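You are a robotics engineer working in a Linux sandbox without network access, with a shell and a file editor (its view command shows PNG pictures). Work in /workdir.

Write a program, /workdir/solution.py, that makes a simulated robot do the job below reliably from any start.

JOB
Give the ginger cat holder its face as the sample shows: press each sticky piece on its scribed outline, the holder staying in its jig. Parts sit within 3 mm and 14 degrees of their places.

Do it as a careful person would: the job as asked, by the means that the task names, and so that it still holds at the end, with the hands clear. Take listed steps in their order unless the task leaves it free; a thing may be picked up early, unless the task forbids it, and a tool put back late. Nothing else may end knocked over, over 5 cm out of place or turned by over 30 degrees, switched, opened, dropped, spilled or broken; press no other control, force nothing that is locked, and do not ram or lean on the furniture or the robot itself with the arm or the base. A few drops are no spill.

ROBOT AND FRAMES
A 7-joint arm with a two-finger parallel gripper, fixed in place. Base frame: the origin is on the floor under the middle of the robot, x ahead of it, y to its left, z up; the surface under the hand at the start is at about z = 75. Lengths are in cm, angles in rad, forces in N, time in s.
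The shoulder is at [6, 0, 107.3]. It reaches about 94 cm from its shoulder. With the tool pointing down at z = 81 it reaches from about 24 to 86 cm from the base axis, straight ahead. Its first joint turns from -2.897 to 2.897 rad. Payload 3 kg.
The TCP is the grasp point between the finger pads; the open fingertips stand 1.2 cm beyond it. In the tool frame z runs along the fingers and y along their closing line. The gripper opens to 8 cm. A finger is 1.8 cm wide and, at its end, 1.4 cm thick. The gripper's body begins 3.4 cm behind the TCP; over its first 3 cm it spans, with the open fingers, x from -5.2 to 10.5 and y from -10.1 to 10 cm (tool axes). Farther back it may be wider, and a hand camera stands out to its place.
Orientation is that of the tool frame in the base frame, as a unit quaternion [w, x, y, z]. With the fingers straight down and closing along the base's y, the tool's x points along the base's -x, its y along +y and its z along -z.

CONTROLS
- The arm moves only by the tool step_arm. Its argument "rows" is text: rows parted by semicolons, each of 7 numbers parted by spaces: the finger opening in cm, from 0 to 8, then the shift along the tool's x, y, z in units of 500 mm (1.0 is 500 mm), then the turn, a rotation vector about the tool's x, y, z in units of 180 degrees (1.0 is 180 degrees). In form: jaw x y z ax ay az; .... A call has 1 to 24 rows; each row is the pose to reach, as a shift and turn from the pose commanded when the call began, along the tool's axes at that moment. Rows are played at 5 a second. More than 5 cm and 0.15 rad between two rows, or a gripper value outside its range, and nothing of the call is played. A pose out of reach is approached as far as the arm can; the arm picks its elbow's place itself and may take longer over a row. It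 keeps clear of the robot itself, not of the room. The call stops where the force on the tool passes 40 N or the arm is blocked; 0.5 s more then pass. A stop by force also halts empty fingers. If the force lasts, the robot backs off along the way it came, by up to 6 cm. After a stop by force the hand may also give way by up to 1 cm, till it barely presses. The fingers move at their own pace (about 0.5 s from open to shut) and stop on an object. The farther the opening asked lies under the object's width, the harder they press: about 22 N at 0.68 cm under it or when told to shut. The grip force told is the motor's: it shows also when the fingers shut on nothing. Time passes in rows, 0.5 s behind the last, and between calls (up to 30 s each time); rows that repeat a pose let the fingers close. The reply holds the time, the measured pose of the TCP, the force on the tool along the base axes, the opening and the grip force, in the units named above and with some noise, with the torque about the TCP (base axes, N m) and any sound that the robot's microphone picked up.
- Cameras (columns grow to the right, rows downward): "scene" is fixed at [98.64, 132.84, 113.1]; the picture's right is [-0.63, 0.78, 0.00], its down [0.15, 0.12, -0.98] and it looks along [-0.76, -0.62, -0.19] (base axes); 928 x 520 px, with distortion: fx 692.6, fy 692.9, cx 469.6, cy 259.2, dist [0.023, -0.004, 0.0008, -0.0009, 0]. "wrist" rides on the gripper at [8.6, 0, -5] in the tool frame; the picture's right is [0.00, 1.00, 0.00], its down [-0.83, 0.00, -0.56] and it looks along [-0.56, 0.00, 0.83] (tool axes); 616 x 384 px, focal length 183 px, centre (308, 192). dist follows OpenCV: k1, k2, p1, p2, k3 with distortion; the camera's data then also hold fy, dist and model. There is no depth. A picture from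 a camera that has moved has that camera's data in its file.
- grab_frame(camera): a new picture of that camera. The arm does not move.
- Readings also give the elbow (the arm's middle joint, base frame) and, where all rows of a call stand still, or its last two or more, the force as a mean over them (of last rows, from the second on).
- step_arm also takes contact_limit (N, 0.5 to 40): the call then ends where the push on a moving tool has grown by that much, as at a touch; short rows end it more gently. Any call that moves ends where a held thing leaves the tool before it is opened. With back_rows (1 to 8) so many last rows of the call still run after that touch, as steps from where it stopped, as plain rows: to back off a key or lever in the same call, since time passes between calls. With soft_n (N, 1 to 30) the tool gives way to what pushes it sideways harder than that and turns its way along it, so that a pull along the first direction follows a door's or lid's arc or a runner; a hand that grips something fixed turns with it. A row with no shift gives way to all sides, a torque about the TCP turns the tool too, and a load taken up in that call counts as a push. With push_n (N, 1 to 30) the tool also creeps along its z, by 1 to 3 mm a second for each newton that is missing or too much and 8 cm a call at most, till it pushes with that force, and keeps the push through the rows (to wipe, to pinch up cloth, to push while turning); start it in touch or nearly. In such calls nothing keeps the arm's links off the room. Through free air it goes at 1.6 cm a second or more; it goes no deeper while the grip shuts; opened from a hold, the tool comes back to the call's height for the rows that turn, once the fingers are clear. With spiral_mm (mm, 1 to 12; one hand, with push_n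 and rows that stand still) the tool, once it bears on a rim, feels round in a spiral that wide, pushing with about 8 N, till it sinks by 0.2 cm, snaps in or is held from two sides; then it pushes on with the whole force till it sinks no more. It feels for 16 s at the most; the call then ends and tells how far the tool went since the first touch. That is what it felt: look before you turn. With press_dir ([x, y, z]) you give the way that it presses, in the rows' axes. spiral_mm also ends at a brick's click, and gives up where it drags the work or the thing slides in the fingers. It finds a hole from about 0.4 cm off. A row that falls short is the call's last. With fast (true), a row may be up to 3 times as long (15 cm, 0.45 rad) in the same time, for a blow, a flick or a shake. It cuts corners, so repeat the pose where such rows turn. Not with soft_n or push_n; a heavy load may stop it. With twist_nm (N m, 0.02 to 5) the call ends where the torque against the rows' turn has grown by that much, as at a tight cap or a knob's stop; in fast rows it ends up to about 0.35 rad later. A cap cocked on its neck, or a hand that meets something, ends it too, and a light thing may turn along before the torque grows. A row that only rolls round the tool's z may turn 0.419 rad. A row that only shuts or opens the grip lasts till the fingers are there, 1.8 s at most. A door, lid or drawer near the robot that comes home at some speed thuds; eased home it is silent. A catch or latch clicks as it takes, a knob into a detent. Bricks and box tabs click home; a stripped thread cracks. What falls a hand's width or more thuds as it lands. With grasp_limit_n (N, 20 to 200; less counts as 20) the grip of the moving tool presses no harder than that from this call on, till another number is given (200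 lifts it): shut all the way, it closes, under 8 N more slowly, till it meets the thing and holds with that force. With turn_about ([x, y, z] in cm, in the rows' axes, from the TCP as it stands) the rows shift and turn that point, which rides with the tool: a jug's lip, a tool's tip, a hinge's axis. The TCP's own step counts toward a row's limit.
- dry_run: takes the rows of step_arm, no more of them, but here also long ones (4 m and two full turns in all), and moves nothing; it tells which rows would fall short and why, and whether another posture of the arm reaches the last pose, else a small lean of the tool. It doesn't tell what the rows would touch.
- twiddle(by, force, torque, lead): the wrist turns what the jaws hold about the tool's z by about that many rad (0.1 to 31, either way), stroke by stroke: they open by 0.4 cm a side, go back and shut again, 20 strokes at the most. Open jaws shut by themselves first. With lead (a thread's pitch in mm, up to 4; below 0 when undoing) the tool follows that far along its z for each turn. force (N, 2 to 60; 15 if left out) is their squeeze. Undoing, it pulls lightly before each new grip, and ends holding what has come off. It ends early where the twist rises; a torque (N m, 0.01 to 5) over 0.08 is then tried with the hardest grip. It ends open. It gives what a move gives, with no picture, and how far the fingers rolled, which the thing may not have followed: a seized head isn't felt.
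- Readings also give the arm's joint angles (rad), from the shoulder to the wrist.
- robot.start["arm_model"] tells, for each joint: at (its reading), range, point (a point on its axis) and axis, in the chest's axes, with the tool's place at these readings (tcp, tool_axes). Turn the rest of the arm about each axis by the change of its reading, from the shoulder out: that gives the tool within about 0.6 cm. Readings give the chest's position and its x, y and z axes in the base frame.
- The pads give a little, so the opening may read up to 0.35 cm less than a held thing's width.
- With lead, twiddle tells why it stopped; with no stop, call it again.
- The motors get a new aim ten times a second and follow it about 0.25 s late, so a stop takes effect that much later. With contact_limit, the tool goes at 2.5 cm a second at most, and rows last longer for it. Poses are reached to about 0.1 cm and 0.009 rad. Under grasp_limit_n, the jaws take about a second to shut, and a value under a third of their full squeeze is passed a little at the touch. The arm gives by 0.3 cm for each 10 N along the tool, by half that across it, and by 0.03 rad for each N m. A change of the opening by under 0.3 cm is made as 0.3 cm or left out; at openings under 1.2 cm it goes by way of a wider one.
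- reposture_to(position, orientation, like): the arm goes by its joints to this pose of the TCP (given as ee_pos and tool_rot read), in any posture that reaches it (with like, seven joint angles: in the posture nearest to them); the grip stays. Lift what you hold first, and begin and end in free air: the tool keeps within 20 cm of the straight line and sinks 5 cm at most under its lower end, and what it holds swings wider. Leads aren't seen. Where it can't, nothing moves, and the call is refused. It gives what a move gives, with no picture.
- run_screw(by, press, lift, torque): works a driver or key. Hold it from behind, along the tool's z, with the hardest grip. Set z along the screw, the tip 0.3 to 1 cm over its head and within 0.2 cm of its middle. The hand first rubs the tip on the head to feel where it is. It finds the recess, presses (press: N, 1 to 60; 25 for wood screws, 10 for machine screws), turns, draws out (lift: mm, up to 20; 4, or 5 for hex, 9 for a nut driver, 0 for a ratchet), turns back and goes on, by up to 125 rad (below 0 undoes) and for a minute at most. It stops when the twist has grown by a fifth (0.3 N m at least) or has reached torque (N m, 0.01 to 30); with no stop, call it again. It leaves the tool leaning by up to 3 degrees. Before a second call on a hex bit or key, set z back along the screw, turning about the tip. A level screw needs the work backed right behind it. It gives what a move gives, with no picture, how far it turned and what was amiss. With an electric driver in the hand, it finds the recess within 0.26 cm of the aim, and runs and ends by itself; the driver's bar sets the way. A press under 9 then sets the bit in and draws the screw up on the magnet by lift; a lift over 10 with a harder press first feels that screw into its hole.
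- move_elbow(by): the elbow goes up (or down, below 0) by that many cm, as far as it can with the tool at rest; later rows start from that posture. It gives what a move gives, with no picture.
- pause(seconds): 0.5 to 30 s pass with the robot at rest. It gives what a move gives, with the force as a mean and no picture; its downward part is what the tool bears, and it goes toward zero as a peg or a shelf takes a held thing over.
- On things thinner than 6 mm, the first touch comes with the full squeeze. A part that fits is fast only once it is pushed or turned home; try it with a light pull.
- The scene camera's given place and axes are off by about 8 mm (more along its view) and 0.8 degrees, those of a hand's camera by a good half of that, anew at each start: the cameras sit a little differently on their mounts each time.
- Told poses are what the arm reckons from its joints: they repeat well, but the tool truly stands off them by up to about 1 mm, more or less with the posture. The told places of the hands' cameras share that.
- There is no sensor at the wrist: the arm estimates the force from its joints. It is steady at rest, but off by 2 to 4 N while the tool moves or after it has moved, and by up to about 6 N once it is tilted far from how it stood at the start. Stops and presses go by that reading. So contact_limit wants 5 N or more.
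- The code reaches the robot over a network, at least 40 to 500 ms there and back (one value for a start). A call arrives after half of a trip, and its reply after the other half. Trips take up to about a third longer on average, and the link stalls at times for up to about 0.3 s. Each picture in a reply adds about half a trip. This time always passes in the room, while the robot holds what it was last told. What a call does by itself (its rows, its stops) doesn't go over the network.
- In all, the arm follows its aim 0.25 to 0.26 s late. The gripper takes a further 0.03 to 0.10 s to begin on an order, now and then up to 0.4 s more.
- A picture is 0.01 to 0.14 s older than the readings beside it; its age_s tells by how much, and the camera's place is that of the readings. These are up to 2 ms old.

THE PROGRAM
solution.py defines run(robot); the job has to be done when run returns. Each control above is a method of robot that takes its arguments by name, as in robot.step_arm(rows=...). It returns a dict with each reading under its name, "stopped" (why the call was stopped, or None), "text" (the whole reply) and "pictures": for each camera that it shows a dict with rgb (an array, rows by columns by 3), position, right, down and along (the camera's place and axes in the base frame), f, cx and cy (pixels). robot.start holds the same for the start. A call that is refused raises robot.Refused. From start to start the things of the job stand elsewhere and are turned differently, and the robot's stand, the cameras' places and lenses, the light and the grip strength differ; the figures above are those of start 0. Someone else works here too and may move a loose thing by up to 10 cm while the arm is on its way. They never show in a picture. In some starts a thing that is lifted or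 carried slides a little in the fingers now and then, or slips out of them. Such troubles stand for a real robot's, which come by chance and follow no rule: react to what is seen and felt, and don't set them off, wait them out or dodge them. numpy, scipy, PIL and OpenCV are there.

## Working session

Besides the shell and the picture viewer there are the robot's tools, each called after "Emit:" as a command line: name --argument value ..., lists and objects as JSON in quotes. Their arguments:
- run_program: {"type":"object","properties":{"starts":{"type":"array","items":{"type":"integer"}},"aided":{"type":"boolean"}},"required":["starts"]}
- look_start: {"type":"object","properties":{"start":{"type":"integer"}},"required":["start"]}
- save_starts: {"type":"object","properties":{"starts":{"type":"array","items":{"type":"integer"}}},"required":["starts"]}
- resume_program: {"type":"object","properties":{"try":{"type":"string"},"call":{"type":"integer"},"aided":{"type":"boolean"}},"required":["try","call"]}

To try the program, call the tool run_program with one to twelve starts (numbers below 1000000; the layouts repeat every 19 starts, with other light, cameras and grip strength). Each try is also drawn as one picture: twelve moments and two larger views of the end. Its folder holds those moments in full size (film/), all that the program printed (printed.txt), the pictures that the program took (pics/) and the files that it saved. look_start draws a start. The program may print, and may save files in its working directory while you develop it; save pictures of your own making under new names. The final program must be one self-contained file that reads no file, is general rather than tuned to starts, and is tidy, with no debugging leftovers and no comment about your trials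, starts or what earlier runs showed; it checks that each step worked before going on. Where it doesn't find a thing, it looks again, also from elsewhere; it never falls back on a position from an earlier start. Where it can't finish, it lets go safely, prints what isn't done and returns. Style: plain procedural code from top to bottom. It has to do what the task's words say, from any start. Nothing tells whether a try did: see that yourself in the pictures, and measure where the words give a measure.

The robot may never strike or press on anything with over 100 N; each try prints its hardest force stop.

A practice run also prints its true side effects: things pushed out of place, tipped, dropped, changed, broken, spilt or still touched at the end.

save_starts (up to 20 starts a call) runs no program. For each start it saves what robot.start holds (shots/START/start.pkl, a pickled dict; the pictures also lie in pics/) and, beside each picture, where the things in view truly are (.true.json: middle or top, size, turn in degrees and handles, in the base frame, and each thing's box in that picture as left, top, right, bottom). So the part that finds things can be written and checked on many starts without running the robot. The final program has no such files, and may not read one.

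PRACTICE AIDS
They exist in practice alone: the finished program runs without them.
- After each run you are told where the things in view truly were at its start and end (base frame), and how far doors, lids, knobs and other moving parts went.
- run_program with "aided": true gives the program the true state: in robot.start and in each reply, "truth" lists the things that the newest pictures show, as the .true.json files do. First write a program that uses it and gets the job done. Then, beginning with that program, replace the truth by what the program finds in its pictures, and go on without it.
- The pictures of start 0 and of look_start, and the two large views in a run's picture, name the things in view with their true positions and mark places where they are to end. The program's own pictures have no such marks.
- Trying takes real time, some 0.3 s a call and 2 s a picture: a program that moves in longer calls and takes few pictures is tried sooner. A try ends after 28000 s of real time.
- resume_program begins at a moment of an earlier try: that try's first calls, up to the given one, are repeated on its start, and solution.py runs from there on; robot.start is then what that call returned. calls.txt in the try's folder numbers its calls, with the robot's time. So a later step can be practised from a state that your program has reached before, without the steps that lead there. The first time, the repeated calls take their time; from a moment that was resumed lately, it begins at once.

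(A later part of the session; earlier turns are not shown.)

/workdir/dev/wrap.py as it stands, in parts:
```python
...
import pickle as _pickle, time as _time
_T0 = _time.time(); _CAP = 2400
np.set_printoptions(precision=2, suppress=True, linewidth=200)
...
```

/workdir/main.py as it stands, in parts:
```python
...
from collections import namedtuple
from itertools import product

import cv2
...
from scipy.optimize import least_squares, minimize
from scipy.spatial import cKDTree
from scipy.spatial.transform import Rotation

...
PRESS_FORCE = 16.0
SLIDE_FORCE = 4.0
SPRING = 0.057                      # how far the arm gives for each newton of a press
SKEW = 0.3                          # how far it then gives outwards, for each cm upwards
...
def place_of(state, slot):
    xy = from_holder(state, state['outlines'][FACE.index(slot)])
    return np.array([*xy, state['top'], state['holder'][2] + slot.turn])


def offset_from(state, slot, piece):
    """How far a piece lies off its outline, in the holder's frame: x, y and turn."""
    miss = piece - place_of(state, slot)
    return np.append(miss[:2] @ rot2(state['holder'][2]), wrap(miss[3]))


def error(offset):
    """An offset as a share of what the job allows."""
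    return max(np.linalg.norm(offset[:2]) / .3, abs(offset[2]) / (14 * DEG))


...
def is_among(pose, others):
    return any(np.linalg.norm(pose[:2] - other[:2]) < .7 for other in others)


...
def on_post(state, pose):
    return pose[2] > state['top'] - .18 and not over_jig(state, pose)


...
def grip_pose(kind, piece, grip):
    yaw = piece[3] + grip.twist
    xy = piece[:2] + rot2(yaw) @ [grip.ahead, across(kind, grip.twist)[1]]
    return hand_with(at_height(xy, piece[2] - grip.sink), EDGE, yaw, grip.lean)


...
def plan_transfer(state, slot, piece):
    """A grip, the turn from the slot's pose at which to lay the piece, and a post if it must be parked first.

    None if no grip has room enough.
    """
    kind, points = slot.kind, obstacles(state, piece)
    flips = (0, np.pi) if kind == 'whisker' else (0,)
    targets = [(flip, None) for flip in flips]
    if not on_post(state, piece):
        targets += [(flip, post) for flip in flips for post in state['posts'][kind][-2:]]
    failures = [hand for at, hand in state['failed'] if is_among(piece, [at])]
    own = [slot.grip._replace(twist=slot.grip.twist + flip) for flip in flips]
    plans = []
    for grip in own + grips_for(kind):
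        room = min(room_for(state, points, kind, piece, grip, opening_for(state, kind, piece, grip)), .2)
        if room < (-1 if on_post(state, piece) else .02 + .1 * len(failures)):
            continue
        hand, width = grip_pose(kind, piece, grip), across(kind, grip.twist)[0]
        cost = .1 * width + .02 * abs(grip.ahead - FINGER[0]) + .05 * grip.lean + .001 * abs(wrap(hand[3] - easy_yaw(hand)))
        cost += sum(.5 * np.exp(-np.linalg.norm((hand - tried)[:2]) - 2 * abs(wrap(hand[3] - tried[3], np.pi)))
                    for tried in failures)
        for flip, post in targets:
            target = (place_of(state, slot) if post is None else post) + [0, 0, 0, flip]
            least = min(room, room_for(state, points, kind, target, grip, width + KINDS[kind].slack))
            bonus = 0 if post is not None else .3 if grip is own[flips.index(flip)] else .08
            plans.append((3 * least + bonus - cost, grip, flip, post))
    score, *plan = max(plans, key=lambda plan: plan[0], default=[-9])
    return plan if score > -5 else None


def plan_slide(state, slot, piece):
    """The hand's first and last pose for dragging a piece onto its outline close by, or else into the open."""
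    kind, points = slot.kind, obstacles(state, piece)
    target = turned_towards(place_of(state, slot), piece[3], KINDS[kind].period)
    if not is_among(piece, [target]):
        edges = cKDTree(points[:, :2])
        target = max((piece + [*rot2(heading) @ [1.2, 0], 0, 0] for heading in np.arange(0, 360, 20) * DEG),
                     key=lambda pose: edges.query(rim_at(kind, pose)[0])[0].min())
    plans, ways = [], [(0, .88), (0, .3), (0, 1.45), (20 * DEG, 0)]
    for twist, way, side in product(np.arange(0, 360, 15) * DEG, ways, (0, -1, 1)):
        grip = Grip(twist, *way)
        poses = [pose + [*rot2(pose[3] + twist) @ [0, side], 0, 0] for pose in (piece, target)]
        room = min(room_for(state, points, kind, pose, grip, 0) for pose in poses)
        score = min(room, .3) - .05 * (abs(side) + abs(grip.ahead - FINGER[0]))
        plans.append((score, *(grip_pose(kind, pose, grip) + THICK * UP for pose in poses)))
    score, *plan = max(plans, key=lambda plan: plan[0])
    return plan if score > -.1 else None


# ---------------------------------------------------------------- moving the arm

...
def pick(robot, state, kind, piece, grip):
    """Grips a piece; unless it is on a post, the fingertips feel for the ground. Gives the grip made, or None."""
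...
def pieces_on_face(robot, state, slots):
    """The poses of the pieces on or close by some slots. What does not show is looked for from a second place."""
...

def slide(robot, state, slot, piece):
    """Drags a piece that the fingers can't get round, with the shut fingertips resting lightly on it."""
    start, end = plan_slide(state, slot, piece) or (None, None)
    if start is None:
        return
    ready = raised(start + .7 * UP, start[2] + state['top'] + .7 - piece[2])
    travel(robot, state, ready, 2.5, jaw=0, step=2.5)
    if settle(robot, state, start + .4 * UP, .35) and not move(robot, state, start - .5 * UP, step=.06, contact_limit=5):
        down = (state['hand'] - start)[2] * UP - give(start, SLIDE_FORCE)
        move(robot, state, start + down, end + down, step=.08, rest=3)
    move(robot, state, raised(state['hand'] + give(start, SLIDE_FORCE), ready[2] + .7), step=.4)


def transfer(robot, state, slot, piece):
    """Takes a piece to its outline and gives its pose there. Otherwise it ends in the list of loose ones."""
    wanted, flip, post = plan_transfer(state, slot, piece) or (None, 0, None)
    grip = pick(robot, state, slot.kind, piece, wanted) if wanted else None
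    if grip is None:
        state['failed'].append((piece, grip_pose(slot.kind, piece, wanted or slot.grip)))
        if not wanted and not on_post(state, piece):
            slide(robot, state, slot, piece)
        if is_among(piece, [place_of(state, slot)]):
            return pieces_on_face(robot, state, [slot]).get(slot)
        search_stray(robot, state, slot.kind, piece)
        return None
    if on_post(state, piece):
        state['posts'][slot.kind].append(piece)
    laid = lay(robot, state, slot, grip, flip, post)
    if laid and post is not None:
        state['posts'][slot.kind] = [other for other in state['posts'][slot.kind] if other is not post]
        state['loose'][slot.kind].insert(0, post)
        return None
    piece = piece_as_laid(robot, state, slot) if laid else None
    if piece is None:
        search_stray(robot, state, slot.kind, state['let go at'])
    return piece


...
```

```bash
cd /workdir; cat dev/fails.py; python dev/fails.py 020_start1 020_start10 020_start12 020_start15 020_start16 020_start17 020_start18 020_start2 020_start7 020_start9 2>&1 | cut -c1-200 | head -80
```

```text
import sys,pickle,numpy as np,re
sys.path.insert(0,'/workdir'); import main as M
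np.set_printoptions(precision=2,suppress=True,linewidth=200,floatmode='fixed',sign=' ')
for run in sys.argv[1:]:
    D=pickle.load(open('runs/%s/log.pkl'%run,'rb')); L=D['log']; T=open('runs/%s/trace.txt'%run).read().split('\n')
    print('=====',run); meas=None; plan=''
    for l in T:
        if 'measure_piece' in l: meas=l; plan=''
        if 'plan_transfer' in l: plan=re.sub(r'\s+',' ',l.split('plan_transfer')[1])
        if ' pick ' in l and (plan or 'None' in l):
            n=int(l.split()[0]); n0=int(meas.split()[0])
            rep=L[n0-1]['reply']; s=dict(L[n0-1]['st'])
            m=re.search(r'\[(.*)\]',meas); 
            if not m: continue
            p=np.array(m.group(1).split(),float)
            tr=[(np.r_[M.to_holder(s,np.array(t['centre'])),t['foot_top_z'][0],t['yaw'],t['tilt']],t['name']) for t in rep.get('truth',[]) if 'patch' in t['name'] or 'whisker' in t['name']]
            tr=min(tr,key=lambda a:np.linalg.norm(a[0][:2]-p[:2]))
            out=[]
            for e in L[max(n0,n-7):n]:
                if e['name']!='step_arm': continue
                s=dict(e['st']); M.note(s,e['reply']); ed=s['hand'][:3]+s['axes']@M.EDGE
                out.append('%.2f%s/%.2f'%(ed[2],'S' if e['reply']['stopped'] else '',s['gap']))
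            print(n,'FAIL' if 'None' in l else 'ok  ',tr[1][:7],p,'true',tr[0],plan.replace('array','').replace('.,',','),' '.join(out))
===== 020_start1
82 ok   cream w [ 16.68  -1.75  76.47 -86.67] true [16.66 -1.73 76.40 93.00  0.00]  (([ 0. , 20. , -1.05, 0. ]), 0, False) 77.50/1.49 76.48/1.49 76.48/0.36
95 ok   cream w [  8.40  -1.69  75.10 -51.70] true [  8.36  -1.77  75.00 128.00   0.00]  (([0. , 0. , 1.45, 0. ]), 0, True) 77.23/1.09 75.93/1.09 75.04S/1.06 75.04/0.36
105 ok   cream w [ 13.11  -1.87  76.47 -86.95] true [13.06 -1.95 76.40 93.00  0.00]  (([ 0. , 20. , -1.05, 0. ]), 0, False) 77.41/1.42 76.50/1.42 76.51/0.36
139 ok   nose pa [  3.61   0.86  76.27   0.55] true [  3.61   0.71  76.20   0.00   0.00]  (([0. , 0. , 0.88, 0. ]), 0, False) 77.18/1.49 76.74/1.49 76.25S/1.45 76.25/0.99 76.93/0.99
===== 020_start10
97 FAIL cream w [ 14.79  -2.67  75.72 -78.22] true [ 14.78  -2.66  75.60 102.00   0.00]  (([60. , 0. , 0.88, 0. ]), 0, True) 77.26/3.09 76.54/3.09 75.60S/3.09 75.59/1.98 75.59/3.09 77.73/3.09
103 ok   cream w [ 14.90  -2.50  75.72 -57.25] true [ 14.88  -2.46  75.60 123.00   0.00]  (([75.01, 0. , 0.6 , 0. ]), 0, True) 77.30/3.27 76.47/3.27 75.61S/3.27 75.62/2.64
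===== 020_start12
41 FAIL ear pat [  9.84   1.73  75.05 -22.44] true [  9.85   1.87  75.00 -22.00   0.00]  (([30. , 0. , 0.6, 0. ]), 0, True) 77.32/2.38 75.79/2.38 75.62S/2.09 77.70/2.09
47 FAIL ear pat [  9.85   1.72  75.05 -22.19] true [  9.85   1.87  75.00 -22.00   0.00]  (([30. , 0. , 0.6, 0. ]), 0, True) 77.26/2.09 75.86/2.09 75.60S/2.09 77.72/2.09
53 FAIL ear pat [  9.85   1.73  75.05 -22.41] true [  9.85   1.87  75.00 -22.00   0.00]  (([0. , 0. , 0.3, 0. ]), 0, True) 77.25/1.98 75.85/1.98 75.61S/1.98 77.71/1.98
63 FAIL ear pat [  9.85   1.73  75.05 -22.00] true [  9.85   1.88  75.00 -22.00   0.00]  (([0. , 0. , 0.3, 0. ]), 0, True) 77.24/1.98 75.78/1.98 75.60S/1.98 77.72/1.98
102 ok   eye pat [-0.13  1.74 76.25 -0.03] true [-0.19  1.74 76.20 -2.00  0.00]  (([-15. , 0. , 0.88, 0. ]), 0, False) 77.23/1.80 76.63/1.80 76.25S/1.80 76.25/1.22 76.92/1.22
152 ok   cream w [ 11.20  -1.03  75.74 -68.25] true [ 11.15  -1.00  75.60 111.00   0.00]  (([ 0. , 0. , -1.05, 0. ]), 0, True) 77.20/1.01 76.55/1.01 75.61S/1.01 75.61/0.32
196 ok   nose pa [ 1.43 -0.28 76.25 -0.55] true [ 1.44 -0.37 76.20 -1.00  0.00]  (([0. , 0. , 0.88, 0. ]), 0, False) 77.26/1.48 76.74/1.48 76.26S/1.48 76.26/0.94 76.94/0.94
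398 FAIL cream w [  14.00   -1.28   75.82 -128.79] true [14.02 -1.30 75.60 51.00  0.00]  (([120.01, 0. , 0.88, 0. ]), 0, True) 77.26/3.10 76.65/3.10 75.62S/3.10 75.62/1.98 75.63/3.10 77.68/3.10
410 FAIL eye pat [   2.96    3.21   76.25 -148.04] true [ 1.78  0.62 76.20 -1.00  0.00]  (([ 0. , 0. , -0.85, 0. ]), 0, False) 77.26/0.97 76.74/0.97 76.25S/0.97 76.26/0.00 76.26/1.01 77.70/1.01
418 FAIL eye pat [   3.42    3.50   76.25 -147.29] true [  1.78   0.65  76.20   0.00   0.00]  (([180.01, 20. , -1.05, 0. ]), 3.141592653589793, False) 77.24/1.01 76.73/1.01 76.26S/1.01 76.26/0.00 76.2
430 FAIL eye pat [   3.40    3.52   76.25 -147.05] true [  1.74   0.64  76.20   0.00   0.00]  (([ 0. , 0. , -0.85, 0. ]), 0, False) 77.29/1.01 76.76/1.01 76.28S/1.01 76.28/0.00 76.28/1.01 77.73/1.01
438 FAIL eye pat [   3.36    3.49   76.25 -147.13] true [  1.72   0.68  76.20   0.00   0.00]  (([60. , 0. , 0.88, 0. ]), 0, True) 77.20/2.92 76.73/2.92 76.25S/2.92 76.25/2.02 76.25/2.92 77.71/2.92
444 FAIL eye pat [   0.04    3.20   75.75  179.14] true [  1.75   0.76  76.20   0.00   0.00]  (([180.01, 0. , -0.85, 0. ]), 3.141592653589793, False) 77.31/0.94 76.53/0.94 76.25S/0.94 77.77/0.94
450 FAIL eye pat [   0.03    3.19   75.75 -179.64] true [  1.74   0.69  76.20   0.00   0.00]  (([180.01, 0. , 2.15, 0. ]), 0, False) 77.20/0.86 76.56/0.86 76.25S/0.86 77.72/0.86
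482 ok   cream w [ 14.10  -1.70  75.49 -19.93] true [ 14.11  -1.69  75.60 -19.00   0.00]  (([0. , 0. , 0.6, 0. ]), 0, True) 77.26/1.08 76.29/1.08 75.61S/1.12 75.61/0.32
===== 020_start15
65 ok   eye pat [-0.40  1.72 76.25  0.03] true [-0.30  1.72 76.20  0.00  0.00]  (([-15. , 0. , 0.88, 0. ]), 0, False) 77.23/1.77 76.71/1.77 76.23S/1.77 76.22/1.22 76.91/1.22
===== 020_start16
41 ok   ear pat [  9.66   4.10  75.01   2.55] true [  9.69   4.32  75.00   2.00   0.00]  (([0. , 0. , 0.6, 0. ]), 0, True) 77.25/1.99 75.86/1.99 75.04S/1.99 75.06/1.30
82 ok   eye pat [  6.94   3.87  75.16   0.07] true [ 7.09  3.97 75.00 -9.00  0.00]  (([0. , 0. , 1.45, 0. ]), 0, False) 77.23/1.70 75.94/1.70 75.04S/1.70 75.06/1.24
136 ok   cream w [  2.00  -1.11  76.27 -31.03] true [  2.03  -1.12  76.20 149.00   0.00]  (([ 0. , 20. , -0.85, 0. ]), 0, False) 76.81/0.92 76.69/0.92 76.28S/0.92 76.28/0.36 76.93/0.36
171 ok   nose pa [  2.80   0.31  76.27   1.45] true [ 2.79  0.22 76.20 -1.00  0.00]  (([0. , 0. , 0.88, 0. ]), 0, False) 77.28/1.47 76.71/1.47 76.27S/1.47 76.30/0.97 76.94/0.97
260 ok   cream w [  16.86   -0.94   75.79 -116.63] true [16.95 -0.92 75.60 62.00  0.00]  (([180.01, 0. , -1.05, 0. ]), 3.141592653589793, False) 78.73/1.05 77.27/1.05 76.64/1.05 75.61S/1.05 75.61/0.36
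===== 020_start17
94 ok   cream w [ 0.42 -2.42 76.23 -9.37] true [  0.45  -2.37  76.20 171.00   0.00]  (([0. , 0. , 0.88, 0. ]), 0, False) 77.15/0.99 76.71/0.99 76.25S/0.99 76.25/0.34 76.93/0.34
128 ok   cream w [  0.83  -1.27  76.23 -27.91] true [  0.86  -1.29  76.20 152.00   0.00]  (([0. , 0. , 0.88, 0. ]), 0, True) 77.18/0.84 76.69/0.84 76.23S/0.84 76.25/0.34 76.95/0.34
172 ok   nose pa [ 1.60 -0.32 76.23  0.17] true [ 1.62 -0.43 76.20  0.00  0.00]  (([0. , 0. , 0.88, 0. ]), 0, False) 77.20/1.44 76.72/1.44 76.25S/1.44 76.25/0.95 76.98/0.95
333 FAIL ear pat [  0.92   3.65  75.79  12.34] true [  0.90   3.64  75.70  17.00  16.00]  (([0. , 0. , 0.88, 0. ]), 0, False) 77.12/1.86 76.64/1.86 76.23S/1.86 77.76/1.86
339 FAIL ear pat [  0.94   3.72  75.79   9.81] true [  0.93   3.64  75.70  15.00  15.00]  (([225.02, 0. , 0. , 0. ]), 0, False) 77.20/2.09 76.62/2.09 76.23S/2.05 77.76/2.09
345 FAIL ear pat [  0.95   3.73  75.79  10.22] true [  0.89   3.63  75.70  15.00  15.00]  (([315.02, 0. , 0.3 , 0. ]), 0, False) 77.19/2.01 76.59/2.01 76.23S/2.01 77.71/2.01
351 FAIL ear pat [  0.93   3.73  75.79  10.16] true [  0.90   3.66  75.70  15.00  15.00]  (([330.02, 0. , 1.15, 0. ]), 0, False) 77.24/2.01 76.60/2.01 76.23S/2.05 77.66/2.01
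360 ok   eye pat [20.31  8.11 76.43 -5.61] true [20.25  8.11 76.40 -4.00  0.00]  (([45. , 0. , 0.6, 0. ]), 0, False) 77.43/2.24 76.45/2.24 76.46/1.22
===== 020_start18
94 ok   cream w [ 19.93   0.07  76.39 -83.70] true [ 19.96   0.14  76.40  96.00   0.00]  (([ 0. , 20. , -1.05, 0. ]), 0, False) 77.41/1.46 76.38/1.46 76.38/0.34
128 ok   nose pa [ 1.45 -0.26 76.19  0.15] true [ 1.50 -0.31 76.20  0.00  0.00]  (([0. , 0. , 0.88, 0. ]), 0, False) 77.14/1.46 76.65/1.46 76.20S/1.46 76.23/0.93 76.91/0.93
159 ok   ear pat [ 16.09   4.80  75.56   2.45] true [ 16.12   4.95  75.60   3.00   0.00]  (([0. , 0. , 0.88, 0. ]), 0, False) 77.19/1.94 76.32/1.94 75.56S/1.94 75.56/1.29
208 ok   cream w [13.79 -2.31 75.52 14.48] true [  13.81   -2.35   75.60 -165.00  180.00]  (([0. , 0. , 2.15, 0. ]), 0, False) 77.14/1.03 76.38/1.03 75.55S/1.03 75.57/0.34
315 FAIL cream w [ 6.96 -3.21 75.49  0.02] true [   7.07   -3.22   74.90 -180.00   90.00]  (([0. , 0. , 1.45, 0. ]), 0, False) 77.17/0.93 76.37/0.93 75.26S/0.93 75.27/0.21 75.26/0.82 77.68/0.82
===== 020_start2
42 ok   ear pat [17.47  3.74 75.58 -3.44] true [17.42  3.92 75.60 -4.00  0.00]  (([0. , 0. , 0.6, 0. ]), 0, True) 77.20/1.98 76.48/1.98 76.38/1.98 75.58S/2.00 75.58/1.30
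101 ok   cream w [ 7.88 -1.95 75.10 24.27] true [ 7.81 -1.91 75.00 25.00  0.00]  (([0. , 0. , 0.88, 0. ]), 0, False) 77.16/1.00 75.93/1.00 74.99S/1.00 74.99/0.35
154 ok   nose pa [11.70  6.12 75.61 -3.22] true [11.63  6.06 75.60 -4.00  0.00]  (([0. , 0. , 0.88, 0. ]), 0, False) 77.28/1.60 76.42/1.60 75.59S/1.60 75.56/0.93
172 ok   ear pat [14.01  4.20 76.44 -5.13] true [14.06  4.38 76.40 -5.00  0.00]  (([300.02, 0. , 1.45, 0. ]), 0, False) 77.37/2.42 76.35/2.42 76.37/1.43
312 ok   eye pat [19.82  8.49 76.44 -5.00] true [19.85  8.46 76.40 -5.00  0.00]  (([225.02, 0. , 1.15, 0. ]), 0, False) 77.52/2.30 76.43/2.30 76.44/1.20
380 FAIL eye pat [   3.47    3.53   76.24 -147.03] true [  1.78   0.78  76.20   0.00   0.00]  (([ 0. , 0. , -0.85, 0. ]), 0, False) 77.29/0.97 76.65/0.97 76.23S/0.97 76.23/0.00 76.24/1.00 77.73/1.00
388 FAIL eye pat [   3.45    3.51   76.24 -148.48] true [  1.80   0.89  76.20   0.00   0.00]  (([180.01, 0. , 0. , 0. ]), 0, True) 77.23/1.00 76.72/1.00 76.22S/1.00 76.22/0.00 76.22/1.00 77.71/1.00
396 FAIL eye pat [   3.40    3.47   76.24 -147.06] true [  1.83   0.79  76.20   0.00   0.00]  (([60. , 0. , 0.88, 0. ]), 0, True) 77.28/2.90 76.68/2.90 76.23S/2.90 76.24/2.00 76.22/2.90 77.68/2.90
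408 FAIL eye pat [   3.42    3.51   76.24 -147.71] true [  1.78   0.83  76.20   0.00   0.00]  (([ 0. , 0. , -0.85, 0. ]), 0, False) 77.24/0.95 76.66/0.95 76.21S/0.95 76.23/0.00 76.22/1.00 77.75/1.00
438 FAIL eye pat [   0.10    3.11   75.73  178.56] true [  1.84   0.83  76.20   2.00   0.00]  (([180.01, 0. , -0.85, 0. ]), 3.141592653589793, False) 77.23/1.00 76.52/1.00 76.48S/1.00 77.70/1.00
444 FAIL eye pat [   0.09    3.20   75.73  178.56] true [  1.84   0.80  76.20   2.00   0.00]  (([180.01, 0. , 1.75, 0. ]), 0, False) 77.28/1.00 76.55/1.00 76.50S/1.00 77.67/1.00
474 FAIL eye pat [   0.10    3.13   75.78  179.67] true [  1.85   0.79  76.20   2.00   0.00]  (([180.01, 0. , 0.6 , 0. ]), 0, False) 77.24/1.00 76.52/1.00 76.22S/1.00 77.70/1.00
484 FAIL eye pat [   0.10    3.15   75.78  178.54] true [  1.87   0.79  76.20   2.00   0.00]  (([60. , 0. , 0.88, 0. ]), 0, False) 77.22/2.90 76.60/2.90 76.51S/2.90 77.64/2.90
===== 020_start7
80 ok   cream w [  2.05  -1.52  76.27 -24.28] true [  1.97  -1.62  76.20 111.00   0.00]  (([0. , 0. , 0.88, 0. ]), 0, False) 77.29/0.86 76.65/0.86 76.26S/0.86 76.26/0.34 77.02/0.34
98 ok   cream w [ 15.16   0.09  76.47 -98.38] true [ 15.13   0.05  76.40  37.00   0.00]  (([ 0. , 20. , -1.05, 0. ]), 0, False) 77.47/1.48 76.47/1.48 76.47/0.34
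111 ok   cream w [  8.09   0.21  75.19 -18.72] true [   8.06    0.18   75.00  116.00    0.00]  (([0. , 0. , 0.88, 0. ]), 0, True) 77.21/1.08 76.04/1.08 75.05S/1.08 75.05/0.34
121 ok   cream w [ 11.48   0.60  76.47 -98.72] true [ 11.46   0.61  76.40  36.00   0.00]  (([ 0. , 20. , -1.05, 0. ]), 0, False) 77.42/1.48 76.48/1.48 76.49/0.34
157 ok   ear pat [18.85  5.00 76.47 -8.33] true [ 18.85   5.05  76.40 -53.00   0.00]  (([300.02, 0. , 1.45, 0. ]), 0, False) 77.42/2.40 76.46/2.40 76.46/1.44
192 ok   eye pat [ 2.29  1.01 76.27 -0.06] true [  2.18   0.93  76.20 -44.00   0.00]  (([45. , 0. , 0.3, 0. ]), 0, False) 77.28/1.80 76.76/1.80 76.26S/1.80 76.28/1.20 76.93/1.20
242 ok   cream w [ 9.96 -1.37 75.60 38.84] true [ 9.90 -1.40 75.60 -6.00  0.00]  (([ 0. , 0. , -0.85, 0. ]), 0, False) 77.19/1.00 76.39/1.00 75.60S/1.00 75.60/0.34
===== 020_start9
43 FAIL ear pat [-2.10  3.57 76.02 13.79] true [ -2.17   3.73  75.60 -28.00  21.00]  (([225.02, 0. , 0. , 0. ]), 0, True) 77.28/2.02 76.76/2.02 76.24S/2.02 76.24/1.34 76.24/2.02 77.70/2.02
51 FAIL ear pat [-2.00  3.64 76.02 19.51] true [ -1.97   3.83  75.60 -23.00  19.00]  (([ 0. , 20. , 0.35, 0. ]), 0, False) 77.30/1.82 76.85/1.82 76.22S/1.82 76.24/1.12 76.24/1.82 77.71/1.82
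59 FAIL ear pat [-1.93  3.64 76.02 15.92] true [ -2.03   3.83  75.60 -26.00  17.00]  (([225.02, 0. , 0. , 0. ]), 0, True) 77.29/2.04 76.85/2.04 76.22S/2.04 76.20/1.26 76.21/2.04 77.78/2.04
71 FAIL ear pat [-1.70  3.67 76.02 15.19] true [ -1.82   3.90  75.80 -30.00   0.00]  (([225.02, 0. , 0. , 0. ]), 0, True) 77.27/1.99 76.82/1.99 76.19S/1.99 76.19/1.29 76.19/1.99 77.77/1.99
88 ok   ear pat [  7.13   3.64  75.03  11.48] true [  7.24   3.84  75.00 -36.00   0.00]  (([0. , 0. , 1.45, 0. ]), 0, True) 77.23/1.96 75.86/1.96 75.00S/1.96 75.00/1.32
132 ok   eye pat [ 0.07  2.11 76.26 -0.58] true [  0.04   2.07  76.20 -45.00   0.00]  (([-15. , 0. , 0.88, 0. ]), 0, False) 77.13/1.71 76.77/1.71 76.20S/1.71 76.21/1.23 76.89/1.23
175 ok   cream w [ 13.27  -0.85  75.81 -82.46] true [13.25 -0.86 75.60 53.00  0.00]  (([180.01, 0. , -1.05, 0. ]), 0, False) 78.73/1.01 77.24/1.01 76.64/1.01 75.58S/1.01 75.60/0.34
211 FAIL cream w [ -2.81  -1.29  76.26 -11.71] true [ -2.80  -1.29  76.20 123.00   0.00]  (([ 0. , 20. , -0.85, 0. ]), 0, False) 77.28/0.90 76.67/0.90 76.40S/0.90 76.40/0.00 76.32/0.98 77.76/1.01
217 FAIL cream w [ -2.81  -1.29  76.26 -11.71] true [ -2.80  -1.29  76.20 123.00   0.00]  (([ 0. , 20. , -0.85, 0. ]), 0, False) 77.76/1.01 82.99/1.01 77.28/1.01 76.72/1.01 76.47S/1.01 77.69/1.01
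224 FAIL cream w [ -2.81  -1.29  76.26 -11.71] true [ -2.80  -1.29  76.20 123.00   0.00]  (([0. , 0. , 2.6, 0. ]), 0, True) 83.02/1.01 77.25/1.01 76.74/1.01 76.74/1.01 76.50S/1.01 77.70/1.01
```

```bash
cd /workdir; python - <<'E'
import re
s=open('main.py').read()
s=s.replace("from itertools import product\n","").replace("from scipy.spatial import cKDTree\n","").replace("SLIDE_FORCE = 4.0\n","")
a=s.index("def plan_slide"); b=s.index("# ---------------------------------------------------------------- moving the arm")
s=s[:a]+s[b:]
a=s.index("def slide(robot"); b=s.index("def transfer(")
s=s[:a]+s[b:]
s=s.replace("""    None if no grip has room enough.
    \"\"\"
""","""    None if no grip has room enough. A piece that lies well enough to be left is not worth a tight grip.
    \"\"\"
""")
s=s.replace("""    own = [slot.grip._replace(twist=slot.grip.twist + flip) for flip in flips]
    plans = []
""","""    own = [slot.grip._replace(twist=slot.grip.twist + flip) for flip in flips]
    needed = -1 if on_post(state, piece) else -.15
    if error(offset_from(state, slot, piece)) < .95:
        needed = .02 + .1 * len(failures)
    plans = []
""")
s=s.replace("        if room < (-1 if on_post(state, piece) else .02 + .1 * len(failures)):\n","        if room < needed:\n")
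s=s.replace("""    wanted, flip, post = plan_transfer(state, slot, piece) or (None, 0, None)
    grip = pick(robot, state, slot.kind, piece, wanted) if wanted else None
    if grip is None:
        state['failed'].append((piece, grip_pose(slot.kind, piece, wanted or slot.grip)))
        if not wanted and not on_post(state, piece):
            slide(robot, state, slot, piece)
        if is_among(piece, [place_of(state, slot)]):
            return pieces_on_face(robot, state, [slot]).get(slot)
""","""    close = is_among(piece, [place_of(state, slot)])
    plan = plan_transfer(state, slot, piece)
    if plan is None:
        return piece if close else None
    wanted, flip, post = plan
    grip = pick(robot, state, slot.kind, piece, wanted)
    if grip is None:
        state['failed'].append((piece, grip_pose(slot.kind, piece, wanted)))
        if close:
            return pieces_on_face(robot, state, [slot]).get(slot)
""")
open('main.py','w').write(s)
E
grep -n "def transfer" -A32 main.py; sed -i '/plan_slide/d; /_trace(.slide/d' dev/wrap.py; python -c "import main"
```

```text
938:def transfer(robot, state, slot, piece):
939-    """Takes a piece to its outline and gives its pose there. Otherwise it ends in the list of loose ones."""
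940-    close = is_among(piece, [place_of(state, slot)])
941-    plan = plan_transfer(state, slot, piece)
942-    if plan is None:
943-        return piece if close else None
944-    wanted, flip, post = plan
945-    grip = pick(robot, state, slot.kind, piece, wanted)
946-    if grip is None:
947-        state['failed'].append((piece, grip_pose(slot.kind, piece, wanted)))
948-        if close:
949-            return pieces_on_face(robot, state, [slot]).get(slot)
950-        search_stray(robot, state, slot.kind, piece)
951-        return None
952-    if on_post(state, piece):
953-        state['posts'][slot.kind].append(piece)
954-    laid = lay(robot, state, slot, grip, flip, post)
955-    if laid and post is not None:
956-        state['posts'][slot.kind] = [other for other in state['posts'][slot.kind] if other is not post]
957-        state['loose'][slot.kind].insert(0, post)
958-        return None
959-    piece = piece_as_laid(robot, state, slot) if laid else None
960-    if piece is None:
961-        search_stray(robot, state, slot.kind, state['let go at'])
962-    return piece
963-
964-
965-def mount_piece(robot, state, slot, piece, limit):
966-    """Brings a piece onto a slot, sets it right until its error is under a limit, and presses it."""
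967-    for _ in range(4):
968-        if piece is None:
969-            piece = next_piece(robot, state, slot)
970-        if piece is None:
```

```bash
cd /workdir; python - <<'E'
s=open('main.py').read()
s=s.replace("""    plan = plan_transfer(state, slot, piece)
    if plan is None:
        return piece if close else None
    wanted, flip, post = plan
    grip = pick(robot, state, slot.kind, piece, wanted)
    if grip is None:
        state['failed'].append((piece, grip_pose(slot.kind, piece, wanted)))
        if close:
""","""    plan = plan_transfer(state, slot, piece)
    if plan is None and close:
        return piece
    wanted, flip, post = plan or (slot.grip, 0, None)
    grip = pick(robot, state, slot.kind, piece, wanted) if plan else None
    if grip is None:
        state['failed'].append((piece, grip_pose(slot.kind, piece, wanted)))
        if close:
""")
open('main.py','w').write(s)
E
python -c "import main"; sed -i 's/_CAP = 2400/_CAP = 4800/' dev/wrap.py; cat main.py dev/wrap.py > solution.py; python -c "import solution"
```

```text
(no output)
```

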